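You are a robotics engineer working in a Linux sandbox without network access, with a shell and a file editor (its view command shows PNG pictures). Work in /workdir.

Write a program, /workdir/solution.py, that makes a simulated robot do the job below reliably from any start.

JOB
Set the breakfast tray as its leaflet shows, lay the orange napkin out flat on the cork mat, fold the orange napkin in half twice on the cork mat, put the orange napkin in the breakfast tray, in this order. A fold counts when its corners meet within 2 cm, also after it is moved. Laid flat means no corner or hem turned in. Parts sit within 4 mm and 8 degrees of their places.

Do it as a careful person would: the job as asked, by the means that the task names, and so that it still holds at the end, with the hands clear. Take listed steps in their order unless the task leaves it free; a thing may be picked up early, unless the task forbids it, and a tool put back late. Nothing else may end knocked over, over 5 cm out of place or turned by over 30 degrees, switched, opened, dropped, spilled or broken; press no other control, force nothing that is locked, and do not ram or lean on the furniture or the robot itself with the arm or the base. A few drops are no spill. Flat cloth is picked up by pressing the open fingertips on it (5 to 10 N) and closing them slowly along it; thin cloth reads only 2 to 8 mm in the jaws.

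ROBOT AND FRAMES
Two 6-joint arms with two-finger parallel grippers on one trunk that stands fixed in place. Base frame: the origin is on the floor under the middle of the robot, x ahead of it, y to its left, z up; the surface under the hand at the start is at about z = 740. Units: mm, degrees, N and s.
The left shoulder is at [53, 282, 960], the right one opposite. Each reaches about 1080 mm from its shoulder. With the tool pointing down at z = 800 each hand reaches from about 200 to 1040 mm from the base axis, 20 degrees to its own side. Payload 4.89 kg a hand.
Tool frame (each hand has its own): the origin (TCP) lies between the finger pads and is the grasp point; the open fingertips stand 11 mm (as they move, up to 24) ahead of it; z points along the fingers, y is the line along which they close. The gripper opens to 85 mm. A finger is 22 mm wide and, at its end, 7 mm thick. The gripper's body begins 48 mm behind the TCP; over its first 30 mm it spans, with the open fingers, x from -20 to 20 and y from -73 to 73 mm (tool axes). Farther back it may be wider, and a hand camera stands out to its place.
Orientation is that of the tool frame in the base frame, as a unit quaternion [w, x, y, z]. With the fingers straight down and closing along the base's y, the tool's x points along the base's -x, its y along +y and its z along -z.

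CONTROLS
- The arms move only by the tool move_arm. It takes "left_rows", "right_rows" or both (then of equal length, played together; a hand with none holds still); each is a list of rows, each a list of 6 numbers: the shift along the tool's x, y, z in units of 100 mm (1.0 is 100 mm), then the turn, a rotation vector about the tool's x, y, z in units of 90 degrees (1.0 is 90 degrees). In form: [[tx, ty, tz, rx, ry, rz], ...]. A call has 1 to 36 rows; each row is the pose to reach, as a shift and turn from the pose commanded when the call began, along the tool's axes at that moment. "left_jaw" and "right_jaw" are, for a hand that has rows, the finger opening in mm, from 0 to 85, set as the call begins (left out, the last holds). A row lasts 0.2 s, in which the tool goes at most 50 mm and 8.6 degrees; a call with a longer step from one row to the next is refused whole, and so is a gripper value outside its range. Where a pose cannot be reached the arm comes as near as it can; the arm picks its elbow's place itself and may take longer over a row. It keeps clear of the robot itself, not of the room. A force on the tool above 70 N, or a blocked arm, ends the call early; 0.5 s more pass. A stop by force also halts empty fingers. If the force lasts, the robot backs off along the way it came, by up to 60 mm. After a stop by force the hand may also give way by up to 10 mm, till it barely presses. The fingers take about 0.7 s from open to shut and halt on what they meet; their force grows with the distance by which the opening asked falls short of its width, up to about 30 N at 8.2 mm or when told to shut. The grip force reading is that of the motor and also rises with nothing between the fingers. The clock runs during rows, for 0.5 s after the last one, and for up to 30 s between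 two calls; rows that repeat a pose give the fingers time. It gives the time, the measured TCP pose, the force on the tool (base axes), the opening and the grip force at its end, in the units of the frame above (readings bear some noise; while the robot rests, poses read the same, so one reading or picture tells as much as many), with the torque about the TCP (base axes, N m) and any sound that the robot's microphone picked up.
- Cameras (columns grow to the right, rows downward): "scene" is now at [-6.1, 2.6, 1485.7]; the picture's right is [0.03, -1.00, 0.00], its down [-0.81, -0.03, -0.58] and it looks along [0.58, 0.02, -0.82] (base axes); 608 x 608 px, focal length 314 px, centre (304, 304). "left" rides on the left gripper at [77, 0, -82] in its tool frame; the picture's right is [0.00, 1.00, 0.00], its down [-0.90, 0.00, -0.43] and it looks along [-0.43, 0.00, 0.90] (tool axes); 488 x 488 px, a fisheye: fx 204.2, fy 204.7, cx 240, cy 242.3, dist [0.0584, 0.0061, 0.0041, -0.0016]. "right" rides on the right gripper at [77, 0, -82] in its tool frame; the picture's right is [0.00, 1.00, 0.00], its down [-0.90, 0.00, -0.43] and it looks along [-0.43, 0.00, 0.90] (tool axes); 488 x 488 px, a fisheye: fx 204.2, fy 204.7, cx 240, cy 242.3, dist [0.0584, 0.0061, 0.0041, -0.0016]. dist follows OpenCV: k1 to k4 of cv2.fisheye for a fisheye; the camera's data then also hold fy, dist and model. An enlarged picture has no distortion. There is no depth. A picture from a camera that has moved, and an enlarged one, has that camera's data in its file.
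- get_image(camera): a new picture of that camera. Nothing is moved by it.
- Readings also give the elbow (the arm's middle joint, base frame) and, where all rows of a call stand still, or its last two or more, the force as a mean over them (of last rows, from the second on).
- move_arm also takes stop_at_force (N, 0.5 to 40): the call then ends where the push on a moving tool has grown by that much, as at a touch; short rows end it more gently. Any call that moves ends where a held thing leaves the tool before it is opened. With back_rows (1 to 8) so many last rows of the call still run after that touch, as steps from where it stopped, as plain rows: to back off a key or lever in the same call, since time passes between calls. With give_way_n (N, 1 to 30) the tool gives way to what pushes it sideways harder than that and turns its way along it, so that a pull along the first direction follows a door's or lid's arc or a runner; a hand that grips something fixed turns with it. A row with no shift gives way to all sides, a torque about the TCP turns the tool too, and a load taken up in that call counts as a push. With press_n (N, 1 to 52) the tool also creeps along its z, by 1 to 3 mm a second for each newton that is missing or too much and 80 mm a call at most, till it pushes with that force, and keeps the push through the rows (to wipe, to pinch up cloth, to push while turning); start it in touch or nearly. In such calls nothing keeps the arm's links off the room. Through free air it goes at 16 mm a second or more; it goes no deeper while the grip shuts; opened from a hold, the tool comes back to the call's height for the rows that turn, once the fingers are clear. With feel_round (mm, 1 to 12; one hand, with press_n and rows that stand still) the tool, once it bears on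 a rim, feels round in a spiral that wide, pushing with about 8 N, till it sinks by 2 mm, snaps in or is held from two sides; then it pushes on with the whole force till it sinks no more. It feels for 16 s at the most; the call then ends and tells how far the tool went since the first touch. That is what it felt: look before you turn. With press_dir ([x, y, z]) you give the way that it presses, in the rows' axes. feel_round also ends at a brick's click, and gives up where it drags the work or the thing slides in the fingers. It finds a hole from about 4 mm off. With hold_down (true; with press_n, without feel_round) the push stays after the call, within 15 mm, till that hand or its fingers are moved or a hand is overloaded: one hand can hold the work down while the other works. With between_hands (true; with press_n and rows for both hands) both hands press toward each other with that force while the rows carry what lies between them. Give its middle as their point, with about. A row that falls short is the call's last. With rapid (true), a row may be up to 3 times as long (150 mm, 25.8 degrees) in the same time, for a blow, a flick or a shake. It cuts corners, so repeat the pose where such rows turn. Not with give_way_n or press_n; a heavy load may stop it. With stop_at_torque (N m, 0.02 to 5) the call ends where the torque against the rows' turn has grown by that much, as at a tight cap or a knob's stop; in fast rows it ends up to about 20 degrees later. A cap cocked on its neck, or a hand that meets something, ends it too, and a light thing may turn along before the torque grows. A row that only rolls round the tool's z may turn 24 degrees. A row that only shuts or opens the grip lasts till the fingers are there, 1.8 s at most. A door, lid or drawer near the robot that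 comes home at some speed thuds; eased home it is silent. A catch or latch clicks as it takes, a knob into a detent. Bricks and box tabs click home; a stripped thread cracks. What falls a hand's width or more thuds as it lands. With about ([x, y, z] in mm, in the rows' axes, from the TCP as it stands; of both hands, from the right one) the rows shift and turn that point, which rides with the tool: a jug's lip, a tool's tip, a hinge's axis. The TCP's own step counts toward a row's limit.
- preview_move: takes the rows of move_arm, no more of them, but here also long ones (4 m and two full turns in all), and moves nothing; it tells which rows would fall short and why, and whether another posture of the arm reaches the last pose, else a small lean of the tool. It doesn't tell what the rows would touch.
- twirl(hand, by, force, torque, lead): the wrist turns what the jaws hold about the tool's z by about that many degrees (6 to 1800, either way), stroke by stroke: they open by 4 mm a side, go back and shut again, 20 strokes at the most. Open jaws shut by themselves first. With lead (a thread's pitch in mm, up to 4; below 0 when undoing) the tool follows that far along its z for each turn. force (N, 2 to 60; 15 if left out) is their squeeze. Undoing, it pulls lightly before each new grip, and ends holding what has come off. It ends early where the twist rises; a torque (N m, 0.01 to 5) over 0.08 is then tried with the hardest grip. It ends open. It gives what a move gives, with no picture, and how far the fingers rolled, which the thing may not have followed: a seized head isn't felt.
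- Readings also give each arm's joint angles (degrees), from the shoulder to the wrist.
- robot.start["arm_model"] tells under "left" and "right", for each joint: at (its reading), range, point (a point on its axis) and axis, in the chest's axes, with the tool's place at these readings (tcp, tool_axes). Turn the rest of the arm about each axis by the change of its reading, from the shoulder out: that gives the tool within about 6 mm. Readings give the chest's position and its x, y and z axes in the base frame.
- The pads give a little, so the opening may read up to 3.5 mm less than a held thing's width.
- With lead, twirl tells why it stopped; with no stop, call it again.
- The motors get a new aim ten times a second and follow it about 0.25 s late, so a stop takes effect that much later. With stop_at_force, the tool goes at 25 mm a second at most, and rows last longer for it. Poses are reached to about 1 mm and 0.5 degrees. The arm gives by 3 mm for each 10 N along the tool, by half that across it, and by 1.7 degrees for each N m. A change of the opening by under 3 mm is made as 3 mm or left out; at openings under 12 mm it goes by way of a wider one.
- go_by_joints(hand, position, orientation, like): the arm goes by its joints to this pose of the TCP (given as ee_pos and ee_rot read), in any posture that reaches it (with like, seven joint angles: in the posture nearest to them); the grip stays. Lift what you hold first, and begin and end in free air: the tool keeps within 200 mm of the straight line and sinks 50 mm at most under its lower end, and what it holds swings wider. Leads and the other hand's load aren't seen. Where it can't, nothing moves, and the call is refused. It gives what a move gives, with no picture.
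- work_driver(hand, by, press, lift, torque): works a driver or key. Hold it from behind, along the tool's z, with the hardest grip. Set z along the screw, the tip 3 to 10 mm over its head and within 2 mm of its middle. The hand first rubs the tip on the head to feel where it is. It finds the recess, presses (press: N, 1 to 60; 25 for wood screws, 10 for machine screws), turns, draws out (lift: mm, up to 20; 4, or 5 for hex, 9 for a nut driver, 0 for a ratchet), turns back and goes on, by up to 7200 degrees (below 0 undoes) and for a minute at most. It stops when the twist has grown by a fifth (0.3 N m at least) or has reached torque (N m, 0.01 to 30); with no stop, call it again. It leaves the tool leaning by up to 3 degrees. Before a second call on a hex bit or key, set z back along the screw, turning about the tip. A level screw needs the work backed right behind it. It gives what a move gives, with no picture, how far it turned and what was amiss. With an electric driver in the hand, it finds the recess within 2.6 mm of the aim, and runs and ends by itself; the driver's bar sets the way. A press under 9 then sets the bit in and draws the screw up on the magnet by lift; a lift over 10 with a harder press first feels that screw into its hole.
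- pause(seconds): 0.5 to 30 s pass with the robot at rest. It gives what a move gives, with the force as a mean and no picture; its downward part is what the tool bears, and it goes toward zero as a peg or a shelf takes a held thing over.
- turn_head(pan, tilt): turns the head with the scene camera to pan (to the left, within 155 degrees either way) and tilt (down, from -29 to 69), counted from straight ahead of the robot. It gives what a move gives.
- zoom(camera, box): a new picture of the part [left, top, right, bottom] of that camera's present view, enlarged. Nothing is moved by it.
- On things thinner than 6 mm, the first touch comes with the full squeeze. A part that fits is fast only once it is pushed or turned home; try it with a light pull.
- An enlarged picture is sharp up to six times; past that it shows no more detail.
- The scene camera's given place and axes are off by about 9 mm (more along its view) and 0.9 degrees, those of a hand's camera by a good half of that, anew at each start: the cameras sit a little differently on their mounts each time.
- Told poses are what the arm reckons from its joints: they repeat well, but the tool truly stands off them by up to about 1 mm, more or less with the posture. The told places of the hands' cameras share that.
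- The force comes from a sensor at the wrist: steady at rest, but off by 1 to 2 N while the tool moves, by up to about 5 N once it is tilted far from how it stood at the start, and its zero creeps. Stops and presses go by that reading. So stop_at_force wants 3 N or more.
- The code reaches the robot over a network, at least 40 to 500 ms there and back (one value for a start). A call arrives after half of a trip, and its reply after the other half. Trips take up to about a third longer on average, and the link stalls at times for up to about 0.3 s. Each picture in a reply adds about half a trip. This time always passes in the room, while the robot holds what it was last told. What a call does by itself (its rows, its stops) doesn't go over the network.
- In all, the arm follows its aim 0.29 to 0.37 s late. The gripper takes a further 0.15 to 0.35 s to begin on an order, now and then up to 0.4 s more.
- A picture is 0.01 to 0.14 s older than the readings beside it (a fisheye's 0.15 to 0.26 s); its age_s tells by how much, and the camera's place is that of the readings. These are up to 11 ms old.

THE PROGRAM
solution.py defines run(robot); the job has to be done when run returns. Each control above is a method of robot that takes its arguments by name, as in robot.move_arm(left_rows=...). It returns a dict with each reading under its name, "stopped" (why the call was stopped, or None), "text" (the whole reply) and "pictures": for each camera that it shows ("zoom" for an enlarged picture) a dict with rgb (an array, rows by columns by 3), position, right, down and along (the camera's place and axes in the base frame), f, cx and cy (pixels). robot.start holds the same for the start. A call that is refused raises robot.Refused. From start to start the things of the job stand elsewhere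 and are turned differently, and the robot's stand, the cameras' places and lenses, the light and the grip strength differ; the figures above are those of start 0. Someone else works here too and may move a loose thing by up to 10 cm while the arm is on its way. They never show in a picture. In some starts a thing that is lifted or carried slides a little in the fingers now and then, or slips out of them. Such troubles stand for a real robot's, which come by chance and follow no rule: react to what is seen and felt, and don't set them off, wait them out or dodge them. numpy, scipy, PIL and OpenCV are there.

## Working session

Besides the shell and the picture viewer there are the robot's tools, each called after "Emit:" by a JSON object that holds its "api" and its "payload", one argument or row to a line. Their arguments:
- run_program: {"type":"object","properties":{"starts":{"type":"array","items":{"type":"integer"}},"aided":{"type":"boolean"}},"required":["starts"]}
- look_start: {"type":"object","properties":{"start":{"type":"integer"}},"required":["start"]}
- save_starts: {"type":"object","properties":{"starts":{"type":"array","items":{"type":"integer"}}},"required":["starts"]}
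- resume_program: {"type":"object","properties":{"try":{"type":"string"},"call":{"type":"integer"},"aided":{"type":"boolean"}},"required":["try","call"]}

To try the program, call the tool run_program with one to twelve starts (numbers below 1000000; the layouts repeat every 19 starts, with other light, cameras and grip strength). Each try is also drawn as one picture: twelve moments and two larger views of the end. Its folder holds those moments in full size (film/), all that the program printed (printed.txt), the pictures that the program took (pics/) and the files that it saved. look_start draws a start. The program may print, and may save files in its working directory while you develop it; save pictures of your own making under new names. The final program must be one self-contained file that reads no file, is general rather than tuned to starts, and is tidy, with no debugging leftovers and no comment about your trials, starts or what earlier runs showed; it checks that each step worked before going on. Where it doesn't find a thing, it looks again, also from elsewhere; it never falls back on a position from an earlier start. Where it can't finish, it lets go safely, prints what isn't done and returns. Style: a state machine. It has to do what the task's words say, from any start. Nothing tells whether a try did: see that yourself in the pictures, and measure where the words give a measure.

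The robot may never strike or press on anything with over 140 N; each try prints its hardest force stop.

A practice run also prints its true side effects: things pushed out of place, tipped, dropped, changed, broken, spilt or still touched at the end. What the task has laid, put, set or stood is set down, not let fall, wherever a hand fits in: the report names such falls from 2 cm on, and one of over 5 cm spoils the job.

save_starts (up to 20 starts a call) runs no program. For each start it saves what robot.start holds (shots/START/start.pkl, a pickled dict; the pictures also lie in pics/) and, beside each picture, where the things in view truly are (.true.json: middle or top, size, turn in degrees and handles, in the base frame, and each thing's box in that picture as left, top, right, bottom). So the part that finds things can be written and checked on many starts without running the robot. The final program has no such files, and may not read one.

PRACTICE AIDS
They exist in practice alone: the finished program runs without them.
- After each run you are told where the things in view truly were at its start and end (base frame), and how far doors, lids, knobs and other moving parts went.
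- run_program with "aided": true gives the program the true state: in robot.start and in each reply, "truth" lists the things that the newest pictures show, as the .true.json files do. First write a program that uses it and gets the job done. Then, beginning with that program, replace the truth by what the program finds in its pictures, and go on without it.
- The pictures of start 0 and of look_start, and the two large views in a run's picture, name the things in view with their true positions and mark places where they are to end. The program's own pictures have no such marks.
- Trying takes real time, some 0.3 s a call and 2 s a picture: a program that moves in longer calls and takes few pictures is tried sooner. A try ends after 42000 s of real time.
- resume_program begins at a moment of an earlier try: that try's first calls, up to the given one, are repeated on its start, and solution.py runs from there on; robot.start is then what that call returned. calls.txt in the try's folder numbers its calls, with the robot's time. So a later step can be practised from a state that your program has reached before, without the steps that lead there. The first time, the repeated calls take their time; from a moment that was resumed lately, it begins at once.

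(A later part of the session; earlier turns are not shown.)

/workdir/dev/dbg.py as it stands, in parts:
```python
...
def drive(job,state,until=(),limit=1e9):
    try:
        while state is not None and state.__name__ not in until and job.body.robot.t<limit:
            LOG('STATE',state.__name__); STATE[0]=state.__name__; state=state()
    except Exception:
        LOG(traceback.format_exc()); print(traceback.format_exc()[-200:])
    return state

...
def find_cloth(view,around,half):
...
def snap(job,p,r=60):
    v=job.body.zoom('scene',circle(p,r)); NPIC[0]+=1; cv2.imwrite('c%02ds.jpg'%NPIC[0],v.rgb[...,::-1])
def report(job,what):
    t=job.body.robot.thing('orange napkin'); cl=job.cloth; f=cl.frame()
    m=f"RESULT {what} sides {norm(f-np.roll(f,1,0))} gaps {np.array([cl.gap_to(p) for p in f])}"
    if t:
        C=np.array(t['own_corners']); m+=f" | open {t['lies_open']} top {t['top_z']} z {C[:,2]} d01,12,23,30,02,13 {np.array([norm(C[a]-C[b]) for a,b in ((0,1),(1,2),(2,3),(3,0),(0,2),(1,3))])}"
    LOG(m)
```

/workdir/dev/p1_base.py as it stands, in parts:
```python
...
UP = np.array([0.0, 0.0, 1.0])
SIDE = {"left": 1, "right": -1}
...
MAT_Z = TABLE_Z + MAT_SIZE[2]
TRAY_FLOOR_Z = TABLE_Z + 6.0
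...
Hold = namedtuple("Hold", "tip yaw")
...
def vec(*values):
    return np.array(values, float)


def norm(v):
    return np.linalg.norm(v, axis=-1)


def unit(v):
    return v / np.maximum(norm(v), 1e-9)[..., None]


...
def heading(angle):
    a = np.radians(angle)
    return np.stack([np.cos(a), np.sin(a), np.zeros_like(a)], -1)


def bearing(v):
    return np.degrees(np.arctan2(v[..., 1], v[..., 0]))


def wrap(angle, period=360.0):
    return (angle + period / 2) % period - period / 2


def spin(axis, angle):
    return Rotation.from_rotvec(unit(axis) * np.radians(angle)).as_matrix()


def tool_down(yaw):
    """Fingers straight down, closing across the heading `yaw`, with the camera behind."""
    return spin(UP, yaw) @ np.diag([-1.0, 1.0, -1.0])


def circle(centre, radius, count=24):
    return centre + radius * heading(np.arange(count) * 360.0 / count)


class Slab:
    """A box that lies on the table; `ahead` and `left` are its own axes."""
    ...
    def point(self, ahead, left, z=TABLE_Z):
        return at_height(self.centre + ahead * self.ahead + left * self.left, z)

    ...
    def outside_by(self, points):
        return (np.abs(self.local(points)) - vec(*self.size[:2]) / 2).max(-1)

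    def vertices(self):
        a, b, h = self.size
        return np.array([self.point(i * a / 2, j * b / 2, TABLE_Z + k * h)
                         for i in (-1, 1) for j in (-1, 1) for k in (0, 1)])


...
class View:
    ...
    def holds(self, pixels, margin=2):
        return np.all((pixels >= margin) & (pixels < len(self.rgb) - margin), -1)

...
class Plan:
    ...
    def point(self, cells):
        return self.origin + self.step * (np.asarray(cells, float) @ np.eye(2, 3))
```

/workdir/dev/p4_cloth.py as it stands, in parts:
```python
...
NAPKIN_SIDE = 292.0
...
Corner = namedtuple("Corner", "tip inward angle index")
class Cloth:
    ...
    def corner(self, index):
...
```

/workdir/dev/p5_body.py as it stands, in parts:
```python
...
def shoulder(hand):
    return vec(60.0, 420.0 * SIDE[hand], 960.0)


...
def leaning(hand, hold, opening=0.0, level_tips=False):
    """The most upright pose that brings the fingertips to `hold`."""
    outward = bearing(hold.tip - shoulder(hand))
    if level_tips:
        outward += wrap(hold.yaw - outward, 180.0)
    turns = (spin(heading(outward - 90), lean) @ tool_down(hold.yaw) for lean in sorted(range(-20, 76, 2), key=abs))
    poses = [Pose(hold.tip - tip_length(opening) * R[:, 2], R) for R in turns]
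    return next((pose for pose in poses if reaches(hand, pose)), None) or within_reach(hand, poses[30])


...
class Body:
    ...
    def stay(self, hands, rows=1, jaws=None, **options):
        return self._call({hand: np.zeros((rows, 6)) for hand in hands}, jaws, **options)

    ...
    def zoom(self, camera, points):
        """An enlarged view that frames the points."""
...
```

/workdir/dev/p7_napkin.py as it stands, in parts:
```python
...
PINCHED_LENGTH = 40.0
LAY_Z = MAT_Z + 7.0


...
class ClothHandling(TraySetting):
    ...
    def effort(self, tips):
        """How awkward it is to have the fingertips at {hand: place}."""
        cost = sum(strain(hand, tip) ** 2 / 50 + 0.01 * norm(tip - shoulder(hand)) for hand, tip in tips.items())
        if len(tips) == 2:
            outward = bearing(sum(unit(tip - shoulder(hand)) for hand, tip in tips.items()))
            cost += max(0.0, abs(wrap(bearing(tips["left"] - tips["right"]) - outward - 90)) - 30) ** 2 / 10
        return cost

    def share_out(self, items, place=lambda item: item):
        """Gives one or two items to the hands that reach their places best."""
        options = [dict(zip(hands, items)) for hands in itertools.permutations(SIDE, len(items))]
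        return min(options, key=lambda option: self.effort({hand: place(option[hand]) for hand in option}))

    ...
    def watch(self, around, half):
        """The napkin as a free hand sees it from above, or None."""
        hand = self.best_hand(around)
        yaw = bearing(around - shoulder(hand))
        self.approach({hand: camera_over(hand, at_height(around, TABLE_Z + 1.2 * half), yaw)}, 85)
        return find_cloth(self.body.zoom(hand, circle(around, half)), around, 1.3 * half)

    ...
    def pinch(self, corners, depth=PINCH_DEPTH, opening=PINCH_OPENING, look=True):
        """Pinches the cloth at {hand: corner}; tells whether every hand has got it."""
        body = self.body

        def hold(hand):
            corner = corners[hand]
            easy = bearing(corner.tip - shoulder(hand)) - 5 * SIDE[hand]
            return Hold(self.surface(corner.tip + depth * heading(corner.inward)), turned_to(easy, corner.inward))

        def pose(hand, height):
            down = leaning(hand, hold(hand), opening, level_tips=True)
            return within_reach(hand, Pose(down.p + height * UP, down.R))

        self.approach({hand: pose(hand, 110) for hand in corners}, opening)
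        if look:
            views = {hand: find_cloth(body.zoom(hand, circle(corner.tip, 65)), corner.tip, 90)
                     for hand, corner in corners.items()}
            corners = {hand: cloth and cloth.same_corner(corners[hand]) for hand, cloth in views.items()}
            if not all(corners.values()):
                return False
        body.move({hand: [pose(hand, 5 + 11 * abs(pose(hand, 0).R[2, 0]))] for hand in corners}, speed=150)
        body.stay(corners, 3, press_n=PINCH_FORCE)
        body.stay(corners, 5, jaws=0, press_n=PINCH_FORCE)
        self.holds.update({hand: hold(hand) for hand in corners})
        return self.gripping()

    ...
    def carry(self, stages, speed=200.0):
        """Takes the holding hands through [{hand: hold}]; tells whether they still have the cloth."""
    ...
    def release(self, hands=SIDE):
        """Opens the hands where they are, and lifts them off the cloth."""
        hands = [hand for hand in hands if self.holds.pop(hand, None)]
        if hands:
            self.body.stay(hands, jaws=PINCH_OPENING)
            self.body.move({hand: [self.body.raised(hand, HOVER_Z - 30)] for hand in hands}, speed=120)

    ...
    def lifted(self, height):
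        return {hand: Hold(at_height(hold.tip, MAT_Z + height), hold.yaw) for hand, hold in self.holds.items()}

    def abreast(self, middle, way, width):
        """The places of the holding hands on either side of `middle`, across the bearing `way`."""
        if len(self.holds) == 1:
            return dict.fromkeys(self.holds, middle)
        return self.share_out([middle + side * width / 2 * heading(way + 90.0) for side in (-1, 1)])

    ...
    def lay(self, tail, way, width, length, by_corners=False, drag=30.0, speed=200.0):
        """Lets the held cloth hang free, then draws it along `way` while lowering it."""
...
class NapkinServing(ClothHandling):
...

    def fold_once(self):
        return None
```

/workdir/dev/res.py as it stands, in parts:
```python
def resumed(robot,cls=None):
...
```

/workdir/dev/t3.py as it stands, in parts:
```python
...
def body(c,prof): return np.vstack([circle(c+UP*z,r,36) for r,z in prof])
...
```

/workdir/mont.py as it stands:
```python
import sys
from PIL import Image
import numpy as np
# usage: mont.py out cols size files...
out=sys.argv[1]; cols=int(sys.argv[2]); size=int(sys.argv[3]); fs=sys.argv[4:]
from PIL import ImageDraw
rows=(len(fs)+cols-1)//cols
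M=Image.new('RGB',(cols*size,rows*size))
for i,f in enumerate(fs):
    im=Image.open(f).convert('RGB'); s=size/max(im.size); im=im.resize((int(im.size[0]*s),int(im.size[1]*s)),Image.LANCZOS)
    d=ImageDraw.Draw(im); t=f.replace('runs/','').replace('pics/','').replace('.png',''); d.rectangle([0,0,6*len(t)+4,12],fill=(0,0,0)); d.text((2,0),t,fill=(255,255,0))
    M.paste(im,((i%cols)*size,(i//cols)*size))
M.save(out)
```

```bash
cd /workdir
python3 - <<'E'
s=open('/workdir/dev/p5_body.py').read()
s=s.replace('''    outward = bearing(hold.tip - shoulder(hand))
    if level_tips:
        outward += wrap(hold.yaw - outward, 180.0)
    turns = (spin(heading(outward - 90), lean) @ tool_down(hold.yaw) for''','''    outward = bearing(hold.tip - shoulder(hand))
    yaw = np.clip(hold.yaw, *(outward + 10 * SIDE[hand] + vec(-158, 158)))
    if level_tips:
        outward += wrap(yaw - outward, 180.0)
    turns = (spin(heading(outward - 90), lean) @ tool_down(yaw) for''')
open('/workdir/dev/p5_body.py','w').write(s)

s=open('/workdir/dev/p7_napkin.py').read()
s=s.replace('''cost += max(0.0, abs(wrap(bearing(tips["left"] - tips["right"]) - outward - 90)) - 30) ** 2 / 10''','''cost += 4 * (wrap(bearing(tips["left"] - tips["right"]) - outward - 90) / 45) ** 8''')
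s=s.replace('''            easy = bearing(corner.tip - shoulder(hand)) - 5 * SIDE[hand]
''','''            easy = bearing(corner.tip - shoulder(hand))
            if len(corners) == 2:
                easy += 0.7 * wrap(bearing(SIDE[hand] * (corners["right"].tip - corners["left"].tip)) - easy)
''')
s=s.replace('''        self.holds.update({hand: hold(hand) for hand in corners})
''','''        if min(body.readings[hand + "_gripper_force"] for hand in corners) < 15:
            body.stay(corners, jaws=0)
        self.holds.update({hand: hold(hand) for hand in corners})
''')
a=s.index("    def fold_once")
s=s[:a]+'''    def fold(self, lines, length, overlap, then):
        """Pinches up one of the fold lines, and lays the two hanging halves down on each other.

        The lower half is left longer by `overlap`; then(middle, way) rates a place for the next step.
        """
        ends = min((self.share_out(line) for line in lines), key=self.effort)
        across = ends["left"] - ends["right"]
        width = norm(across) - 2 * FOLD_INSET

        def cost(option):
            middle, way = option
            lying = Slab((length, norm(across), 0), *middle[:2], way).vertices()
            if self.mat.outside_by(lying).max() > -6 or self.mat.outside_by(lying - 50 * heading(way)).max() > 25:
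                return np.inf
            tips = self.abreast(middle + (length / 2 - RIDGE) * heading(way), way, width)
            starts = {hand: tip + length * UP - (length + 50) * heading(way) for hand, tip in tips.items()}
            return self.effort(tips) + self.effort(starts) + 4 * then(middle, way) + 0.2 * norm(middle - self.mat.centre)

        spots = itertools.product(range(-100, 101, 20), repeat=2)
        middle, way = min(((self.mat.point(*spot, MAT_Z), self.mat.yaw + turn)
                           for spot in spots for turn in range(0, 360, 15)), key=cost)
        tips = self.abreast(middle, way, width)
        leading = way - bearing(tips["left"] - tips["right"]) + bearing(across)
        corners = {hand: Corner(end - SIDE[hand] * FOLD_INSET * unit(across), leading, 180, 0) for hand, end in ends.items()}
        if self.pinch(corners, -overlap / 2, 40, look=False):
            self.lay(middle - length / 2 * heading(way), way, width, length - RIDGE, drag=70, speed=120)
        self.release()
        self.way = way
        self.cloth = self.watch(middle, 0.5 * norm(across) + 70)

    def fold_once(self):
        frame = self.cloth.frame()
        middles = (frame + np.roll(frame, 1, axis=0)) / 2
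        self.fold([middles[0::2], middles[1::2]], NAPKIN_SIDE / 2, 7.0,
                  lambda middle, way: self.effort(self.abreast(middle, way + 90, NAPKIN_SIDE / 2)))
        return self.fold_twice

    def fold_twice(self):
        frame = self.cloth.frame()
        middles = (frame + np.roll(frame, 1, axis=0)) / 2
        self.fold([min(middles[0::2], middles[1::2], key=lambda line: norm(line[1] - line[0]))], NAPKIN_SIDE / 2, 0.0,
                  lambda middle, way: self.effort({"right": middle + 70 * heading(way)}))
        return self.serve

    def serve(self):
        frame = self.cloth.frame()
        middles = (frame + np.roll(frame, 1, axis=0)) / 2
        crease = max(middles, key=lambda point: point @ heading(self.way))
        inward = bearing(frame.mean(0) - crease)
        if self.pinch({"right": Corner(crease + FOLD_INSET * heading(inward), inward + 90, 180, 0)}, 0, 40, look=False):
            way, length = self.tray.yaw + 90, NAPKIN_SIDE / 2 - FOLD_INSET
            yaw = self.holds["right"].yaw + wrap(way + 180 - inward)
            end = self.tray.point(0, 40 + NAPKIN_SIDE / 4 - FOLD_INSET, TRAY_FLOOR_Z)
            stages = [{"right": Hold(end - back * heading(way) + height * UP, yaw)}
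                      for back, height in ((length + 25, length + 45),) * 3 + ((length + 20, length + 5), (length - 20, length - 25), (10, 25), (0, 7))]
            self.carry([self.lifted(60)], 120) and self.carry([self.lifted(length + 45)], 120)
            snap(self, self.holds["right"].tip - 60 * UP, 120)
            self.carry(stages, 120)
        self.release()
        self.cloth = self.watch(self.tray.point(0, 40, TRAY_FLOOR_Z), 150)

'''
s=s.replace("LAY_Z = MAT_Z + 7.0\n","FOLD_INSET = 7.0\nRIDGE = 16.0\n")
open('/workdir/dev/p7_napkin.py','w').write(s)
s=open('/workdir/dev/dbg.py').read()
s=s.replace("state=state()\n","n=state.__name__; state=state()\n            if n.startswith(('fold','serve','inspect')) and job.cloth is not None: report(job,n)\n")
open('/workdir/dev/dbg.py','w').write(s)
E
cat > dev/e7.py <<'E'
def run(robot):
    spy,job=resumed(robot); mid=job.mat.point(-20,0,MAT_Z)
    job.cloth=find_cloth(job.body.zoom('left',circle(mid,250)),mid,320)
    drive(job,job.fold_once)
E
./rs 010_start0 e7.py; sed -n '59,62p' runs/010_start0/calls.txt
```

```text
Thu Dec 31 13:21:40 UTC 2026
59 142.4 s move_arm
60 142.6 s get_image
61 143.0 s zoom
62 149.5 s move_arm
```

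Emit:
{"api": "resume_program", "payload": {
  "try": "runs/010_start0",
  "call": 61,
  "aided": true
}}

```text
start 0: the program ran to its end; ended at 243 s after 40 calls; force stops 0; side effects: none; picture: runs/013_start0/film.png
truly, at the start (base frame, mm): egg cup middle [620.0, -327.0, 763.0], turned -99.0 degrees; boiled egg middle [646.0, -480.0, 767.0], turned 27.0 degrees; salt pot middle [620.0, -168.0, 768.0], turned 9.0 degrees; pepper pot middle [616.0, -104.0, 768.0], turned 99.0 degrees; little jam jar middle [578.0, -243.0, 762.0], turned 9.0 degrees; orange napkin middle [728.0, 420.0, 760.0], its own corners [[690.0, 433.0, 743.0], [741.0, 335.0, 743.0], [768.0, 535.0, 752.0], [696.0, 510.0, 740.0]], 22% lying open; cork mat top [763.0, 125.0, 743.0], turned -90.0 degrees; breakfast tray top [788.0, -220.0, 746.0], turned -90.0 degrees; egg ring middle [606.0, -402.0, 746.0], turned -90.0 degrees; breakfast tray middle [788.0, -260.0, 752.0], turned -90.0 degrees
truly, at the end (base frame, mm): egg cup middle [620.0, -327.0, 763.0], turned -99.0 degrees; boiled egg middle [646.0, -480.0, 767.0], turned 27.0 degrees; salt pot middle [620.0, -168.0, 768.0], turned 9.0 degrees; pepper pot middle [616.0, -104.0, 768.0], turned 99.0 degrees; little jam jar middle [578.0, -243.0, 762.0], turned 9.0 degrees; orange napkin middle [783.0, -229.0, 759.0], its own corners [[840.0, -326.0, 753.0], [761.0, -306.0, 749.0], [714.0, -291.0, 747.0], [686.0, -253.0, 747.0]], 26% lying open; cork mat top [763.0, 125.0, 743.0], turned -90.0 degrees; breakfast tray top [788.0, -220.0, 746.0], turned -90.0 degrees; breakfast tray middle [788.0, -260.0, 752.0], turned -90.0 degrees; breakfast tray leaflet middle [1066.0, -170.0, 873.0], turned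 -90.0 degrees; egg ring middle [606.0, -402.0, 746.0], turned -90.0 degrees; rack post middle [643.0, 870.0, 872.0], turned -90.0 degrees
```

```bash
cd /workdir; grep -v "zoom\|get_image\|jaw=85\|jaw=40" runs/013_start0/log.txt | cut -c1-190; python3 mont.py pics/m.png 3 500 runs/013_start0/c*.jpg
```

```text
     nap [[887, -9, 753], [895, 278, 749], [599, 276, 744], [604, -11, 744]] 0.98 753.0
    -> cloth 1 area 1.002 [([606.0, -9.0], 94), ([602.0, 275.0], 88), ([896.0, 280.0], 93), ([888.0, -13.0], 98)]
STATE fold_once
  [4 152.1s r120] move_arm r_rows=4 l_rows=4 | l [746.9, 270.5, 771.0] o40.3 g0.0 F[0.1, 0.3, -0.5] | r [744.1, -5.6, 770.2] o40.3 g0.1 F[0.1, 0.2, 0.7]
  [5 153.6s r126] move_arm press_n=7.0 r_rows=3 l_rows=3 | l [747.2, 270.7, 766.7] o40.7 g1.7 F[-2.4, 0.9, 9.3] | r [744.4, -5.8, 766.7] o40.3 g1.5 F[1.0, 0.2, 7.4]
  [6 160.3s r176] move_arm press_n=7.0 r_rows=5 r_jaw=0.0 l_rows=5 l_jaw=0.0 | l [747.1, 270.9, 768.3] o2.3 g5.0 F[1.7, 1.0, 7.0] | r [745.1, -5.6, 768.7] o4.0 g4.6 F[1.0, 0.0, 6.9]
     nap [[875, -8, 754], [877, 280, 749], [616, 282, 744], [618, -11, 744]] 0.89 758.0
  [7 161.3s r185] move_arm r_rows=1 r_jaw=0.0 l_rows=1 l_jaw=0.0 | l [747.1, 270.9, 768.3] o2.3 g5.0 F[1.6, 1.1, 6.9] | r [745.1, -5.6, 768.7] o4.0 g4.0 F[1.0, 0.3, 7.2]
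  [8 163.4s r202] move_arm r_rows=3 l_rows=3 | l [747.1, 270.8, 815.6] o2.3 g4.2 F[-0.6, -0.2, -1.0] | r [742.5, -5.3, 815.8] o2.1 g29.5 F[-0.3, 0.4, 0.3]
     nap [[855, -11, 753], [864, 276, 749], [627, 281, 744], [624, -8, 744]] 0.8 805.0
  [9 169.0s r251] move_arm r_rows=23 l_rows=23 | l [866.2, 176.2, 791.6] o2.3 g4.3 F[-0.4, 0.5, -0.2] | r [670.6, -20.6, 791.3] o2.1 g29.7 F[0.1, 0.6, 0.7]
     nap [[584, 55, 744], [784, 267, 745], [779, 274, 751], [574, 66, 744]] 0.48 781.0
  [10 170.5s r262] move_arm r_rows=3 l_rows=3 | l [881.8, 161.1, 772.8] o2.3 g4.1 F[-0.3, 0.0, -0.6] | r [685.2, -34.0, 773.0] o2.1 g30.0 F[-0.6, 0.7, 1.0]
     nap [[592, 49, 744], [794, 259, 745], [794, 264, 751], [586, 57, 745]] 0.49 763.0
  [11 172.2s r272] move_arm l_rows=1 l_jaw=52.0 r_rows=1 r_jaw=52.0 | l [881.8, 161.2, 772.9] o52.1 g0.0 F[-0.2, -0.1, -0.6] | r [685.0, -33.9, 772.3] o52.7 g0.0 F[0.2, 0.6, 0.1]
  [12 173.8s r275] move_arm l_rows=4 r_rows=4 | l [882.2, 161.3, 849.6] o52.1 g0.1 F[-0.2, 0.5, -0.9] | r [685.0, -34.0, 850.2] o52.7 g0.1 F[0.4, 0.3, 0.1]
    -> cloth 2 area 0.514 [([587.0, 58.0], 98), ([796.0, 265.0], 83), ([899.0, 157.0], 87), ([686.0, -49.0], 81)]
RESULT fold_once sides [292.2 148.7 298.1 147.4] gaps [2.2 7.1 0.8 0.7] | open 0.5 top 757.0 z [744. 745. 751. 745.] d01,12,23,30,02,13 [291.4   7.8 293.5  10.  295.1 289.9]
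STATE fold_twice
  [16 187.8s r295] move_arm r_rows=5 l_rows=5 | l [692.8, 155.2, 875.6] o40.3 g0.0 F[0.3, 0.4, -0.4] | r [788.9, 61.4, 875.6] o40.3 g0.0 F[-0.2, 0.4, 0.2]
  [17 189.5s r299] move_arm r_rows=4 l_rows=4 | l [693.0, 155.3, 770.6] o40.3 g0.0 F[0.0, 0.3, -0.4] | r [788.5, 61.2, 770.7] o40.3 g0.0 F[0.5, 0.5, 0.3]
     nap [[592, 49, 744], [794, 259, 745], [794, 263, 751], [586, 57, 745]] 0.51 755.0
  [18 190.9s r308] move_arm press_n=7.0 r_rows=3 l_rows=3 | l [693.3, 155.4, 767.1] o40.7 g1.1 F[-2.1, 1.3, 9.5] | r [788.9, 61.1, 767.1] o40.7 g0.7 F[-0.8, -0.6, 8.7]
     nap [[592, 49, 744], [794, 259, 745], [794, 263, 751], [586, 57, 744]] 0.51 755.0
  [19 193.4s r329] move_arm press_n=7.0 r_rows=5 r_jaw=0.0 l_rows=5 l_jaw=0.0 | l [694.1, 155.0, 768.8] o2.1 g29.6 F[0.5, -1.3, 6.5] | r [788.7, 61.1, 769.1] o6.3 g30.1 F[-0.8, -0.5, 7.3]
     nap [[596, 53, 744], [797, 253, 745], [782, 252, 750], [599, 71, 744]] 0.46 774.0
  [20 194.9s r344] move_arm r_rows=3 l_rows=3 | l [691.5, 155.8, 815.0] o2.1 g30.0 F[0.2, -0.8, -1.2] | r [787.8, 61.5, 815.4] o1.7 g30.2 F[-0.3, 1.3, -0.8]
     nap [[606, 56, 744], [791, 245, 745], [765, 245, 744], [607, 76, 745]] 0.45 804.0
  [21 200.6s r397] move_arm r_rows=23 l_rows=23 | l [756.2, 139.1, 791.7] o2.1 g29.3 F[0.3, -0.3, -0.2] | r [720.7, 9.9, 791.8] o1.7 g29.9 F[0.5, 0.5, 0.2]
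     nap [[607, 42, 752], [635, 110, 744], [641, 180, 744], [640, 177, 745]] 0.27 781.0
  [22 202.1s r416] move_arm r_rows=3 l_rows=3 | l [775.5, 133.8, 772.7] o2.1 g29.9 F[-0.5, -0.7, -0.5] | r [739.4, 4.6, 773.6] o1.7 g29.6 F[-0.3, 0.8, 3.2]
     nap [[614, 32, 755], [637, 101, 744], [651, 172, 744], [651, 165, 745]] 0.29 774.0
  [23 203.7s r432] move_arm l_rows=1 l_jaw=52.0 r_rows=1 r_jaw=52.0 | l [775.5, 134.0, 772.5] o52.5 g0.1 F[-0.2, -0.1, -0.6] | r [739.7, 4.4, 772.2] o51.7 g0.0 F[0.7, 0.1, 0.9]
     nap [[611, 33, 751], [637, 101, 744], [653, 174, 744], [653, 167, 745]] 0.28 777.0
  [24 205.4s r442] move_arm l_rows=4 r_rows=4 | l [775.6, 134.0, 849.6] o52.5 g0.0 F[0.3, 0.0, -0.8] | r [739.6, 4.3, 849.8] o51.7 g0.0 F[0.5, 0.5, -0.1]
    -> cloth 3 area 0.304 [([645.0, -34.0], 124), ([592.0, -4.0], 105), ([593.0, 54.0], 121), ([654.0, 172.0], 93), ([792.0, 130.0], 86)]
RESULT fold_twice sides [104.1 186.6 166.9 225.1] gaps [ 8.1  0.5 25.5 29.3] | open 0.29 top 776.0 z [751. 744. 744. 745.] d01,12,23,30,02,13 [ 73.1  74.7   7.1 140.6 147.3  67.9]
STATE serve
  [28 218.3s r466] move_arm r_rows=4 | r [738.9, 37.6, 769.4] o40.3 g0.3 F[0.2, 0.5, 0.9]
  [29 219.7s r477] move_arm press_n=7.0 r_rows=3 | r [739.1, 37.9, 767.3] o40.7 g0.9 F[-1.3, -0.9, 7.5]
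  [30 223.0s r507] move_arm press_n=7.0 r_rows=5 r_jaw=0.0 | r [740.0, 38.0, 770.1] o7.6 g27.4 F[1.1, -0.6, 6.1]
     nap [[614, 31, 754], [637, 101, 745], [658, 170, 744], [660, 165, 745]] 0.26 783.0
  [31 224.5s r520] move_arm r_rows=3 | r [738.2, 38.0, 823.5] o6.7 g25.0 F[0.1, -0.1, -0.3]
     nap [[616, 29, 753], [637, 102, 745], [667, 151, 744], [669, 146, 745]] 0.22 822.0
  [32 226.5s r536] move_arm r_rows=6 | r [738.8, 38.3, 950.8] o6.7 g25.1 F[0.4, 0.8, -0.6]
     nap [[718, 0, 770], [721, 81, 762], [683, 94, 809], [685, 94, 819]] 0.13 949.0
     nap [[716, 2, 771], [722, 85, 762], [683, 94, 810], [685, 95, 819]] 0.13 950.0
     nap [[718, 3, 770], [723, 84, 762], [684, 95, 810], [686, 95, 819]] 0.13 950.0
  [35 234.3s r606] move_arm r_rows=30 | r [788.6, -156.2, 778.6] o2.1 g10.7 F[0.0, 0.1, 2.5]
     nap [[840, -326, 753], [760, -305, 749], [713, -283, 747], [690, -239, 747]] 0.25 787.0
  [36 236.4s r621] move_arm r_rows=1 r_jaw=52.0 | r [788.9, -156.2, 777.6] o51.7 g0.0 F[0.0, 0.4, -0.2]
     nap [[840, -326, 752], [761, -306, 749], [714, -291, 747], [686, -253, 747]] 0.26 786.0
  [37 238.1s r628] move_arm r_rows=4 | r [788.6, -156.2, 849.9] o51.7 g0.1 F[0.0, 0.3, 0.1]
     nap [[840, -326, 753], [761, -306, 749], [714, -291, 747], [686, -253, 747]] 0.26 785.0
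    -> cloth 5 area 0.272 [([759.0, -306.0], 117), ([714.0, -290.0], 115), ([684.0, -248.0], 129), ([886.0, -295.0], 102), ([838.0, -332.0], 111)]
RESULT serve sides [ 63.1 226.5 190.2 199.9] gaps [ 0.4 50.7 21.8  7.1] | open 0.26 top 785.0 z [753. 749. 747. 747.] d01,12,23,30,02,13 [ 81.6  49.4  47.2 170.5 130.9  91.9]
```

View /workdir/pics/m.png

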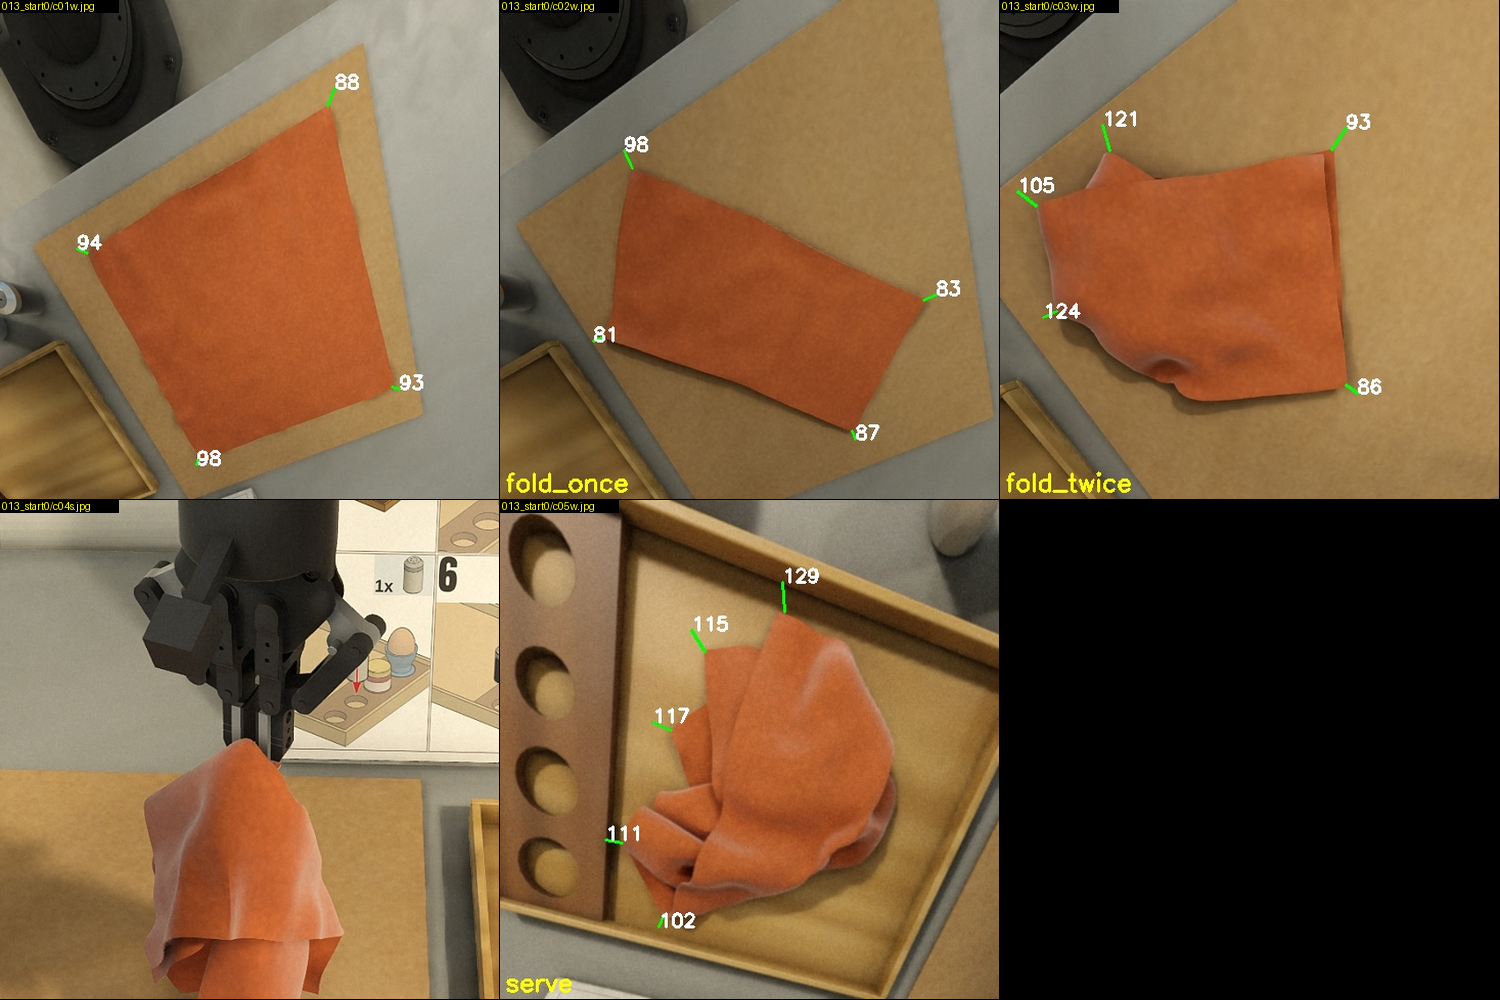

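```bash
cd /workdir; ls dev runs; wc -l dev/p*.py; cat mk rs
```

```text
dev:
dbg.py
e1.py
e2.py
e3.py
e4.py
e5.py
e6.py
e7.py
e8.py
p1_base.py
p2_see.py
p3_parts.py
p4_cloth.py
p5_body.py
p6_tray.py
p7_napkin.py
res.py
t1.py
t2.py
t3.py
t4.py
t5.py
t6.py
t7.py
t8.py
tl.py
xlib.py

runs:
002_start0
003_start0
004_start0
004_start17
004_start4
005_start0
005_start1
005_start3
005_start4
005_start5
005_start6
005_start7
005_start8
006_start1
006_start10
006_start11
006_start14
006_start2
006_start5
006_start7
006_start9
007_start1
007_start10
007_start14
007_start2
008_start0
008_start1
008_start10
008_start11
008_start14
008_start17
008_start2
008_start5
009_start0
010_start0
011_start0
012_start14
012_start3
013_start0
  177 dev/p1_base.py
  133 dev/p2_see.py
  151 dev/p3_parts.py
   93 dev/p4_cloth.py
  181 dev/p5_body.py
  226 dev/p6_tray.py
  305 dev/p7_napkin.py
 1266 total
#!/bin/bash
cd /workdir/dev; cat "$@" > ../solution.py; python3 -m py_compile ../solution.py; date
#!/bin/bash
# ./rs TRYDIR driver.py : builds solution.py for resume_program with that try's calibration
cd /workdir
python3 - "$1" <<'P'
import pickle,sys
e,m,t=pickle.load(open('runs/%s/cal.pkl'%sys.argv[1],'rb'))
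open('dev/res.py','w').write(f'''
def resumed(robot,cls=None):
    spy=Spy(robot); job=(cls or NapkinServing)(Body(spy)); job.waiting=[]
    e={{k:np.array(v) for k,v in {({k:v.tolist() for k,v in e.items()})}.items()}}
    job.body.errors.update(e); job.mat=Slab(MAT_SIZE,*{m.tolist()}); job.tray=Slab(TRAY_SIZE,*{t.tolist()}); job.facing=0.7*job.mat.yaw
    pickle.dump((e,job.mat.place,job.tray.place),open('cal.pkl','wb'))
    for h in SIDE:
        if 0.4<job.body.opening(h)<12:
            p=job.body.pose(h); job.holds[h]=Hold(p.p+24*p.R[:,2],wrap(yaw_of(p)))
    job.cloth=Cloth(circle(job.mat.point(0,0,MAT_Z),100)); job.napkin=job.cloth.centre
    return spy,job
''')
P
./mk p1_base.py p2_see.py p3_parts.py p4_cloth.py p5_body.py p6_tray.py p7_napkin.py dbg.py res.py $2
```

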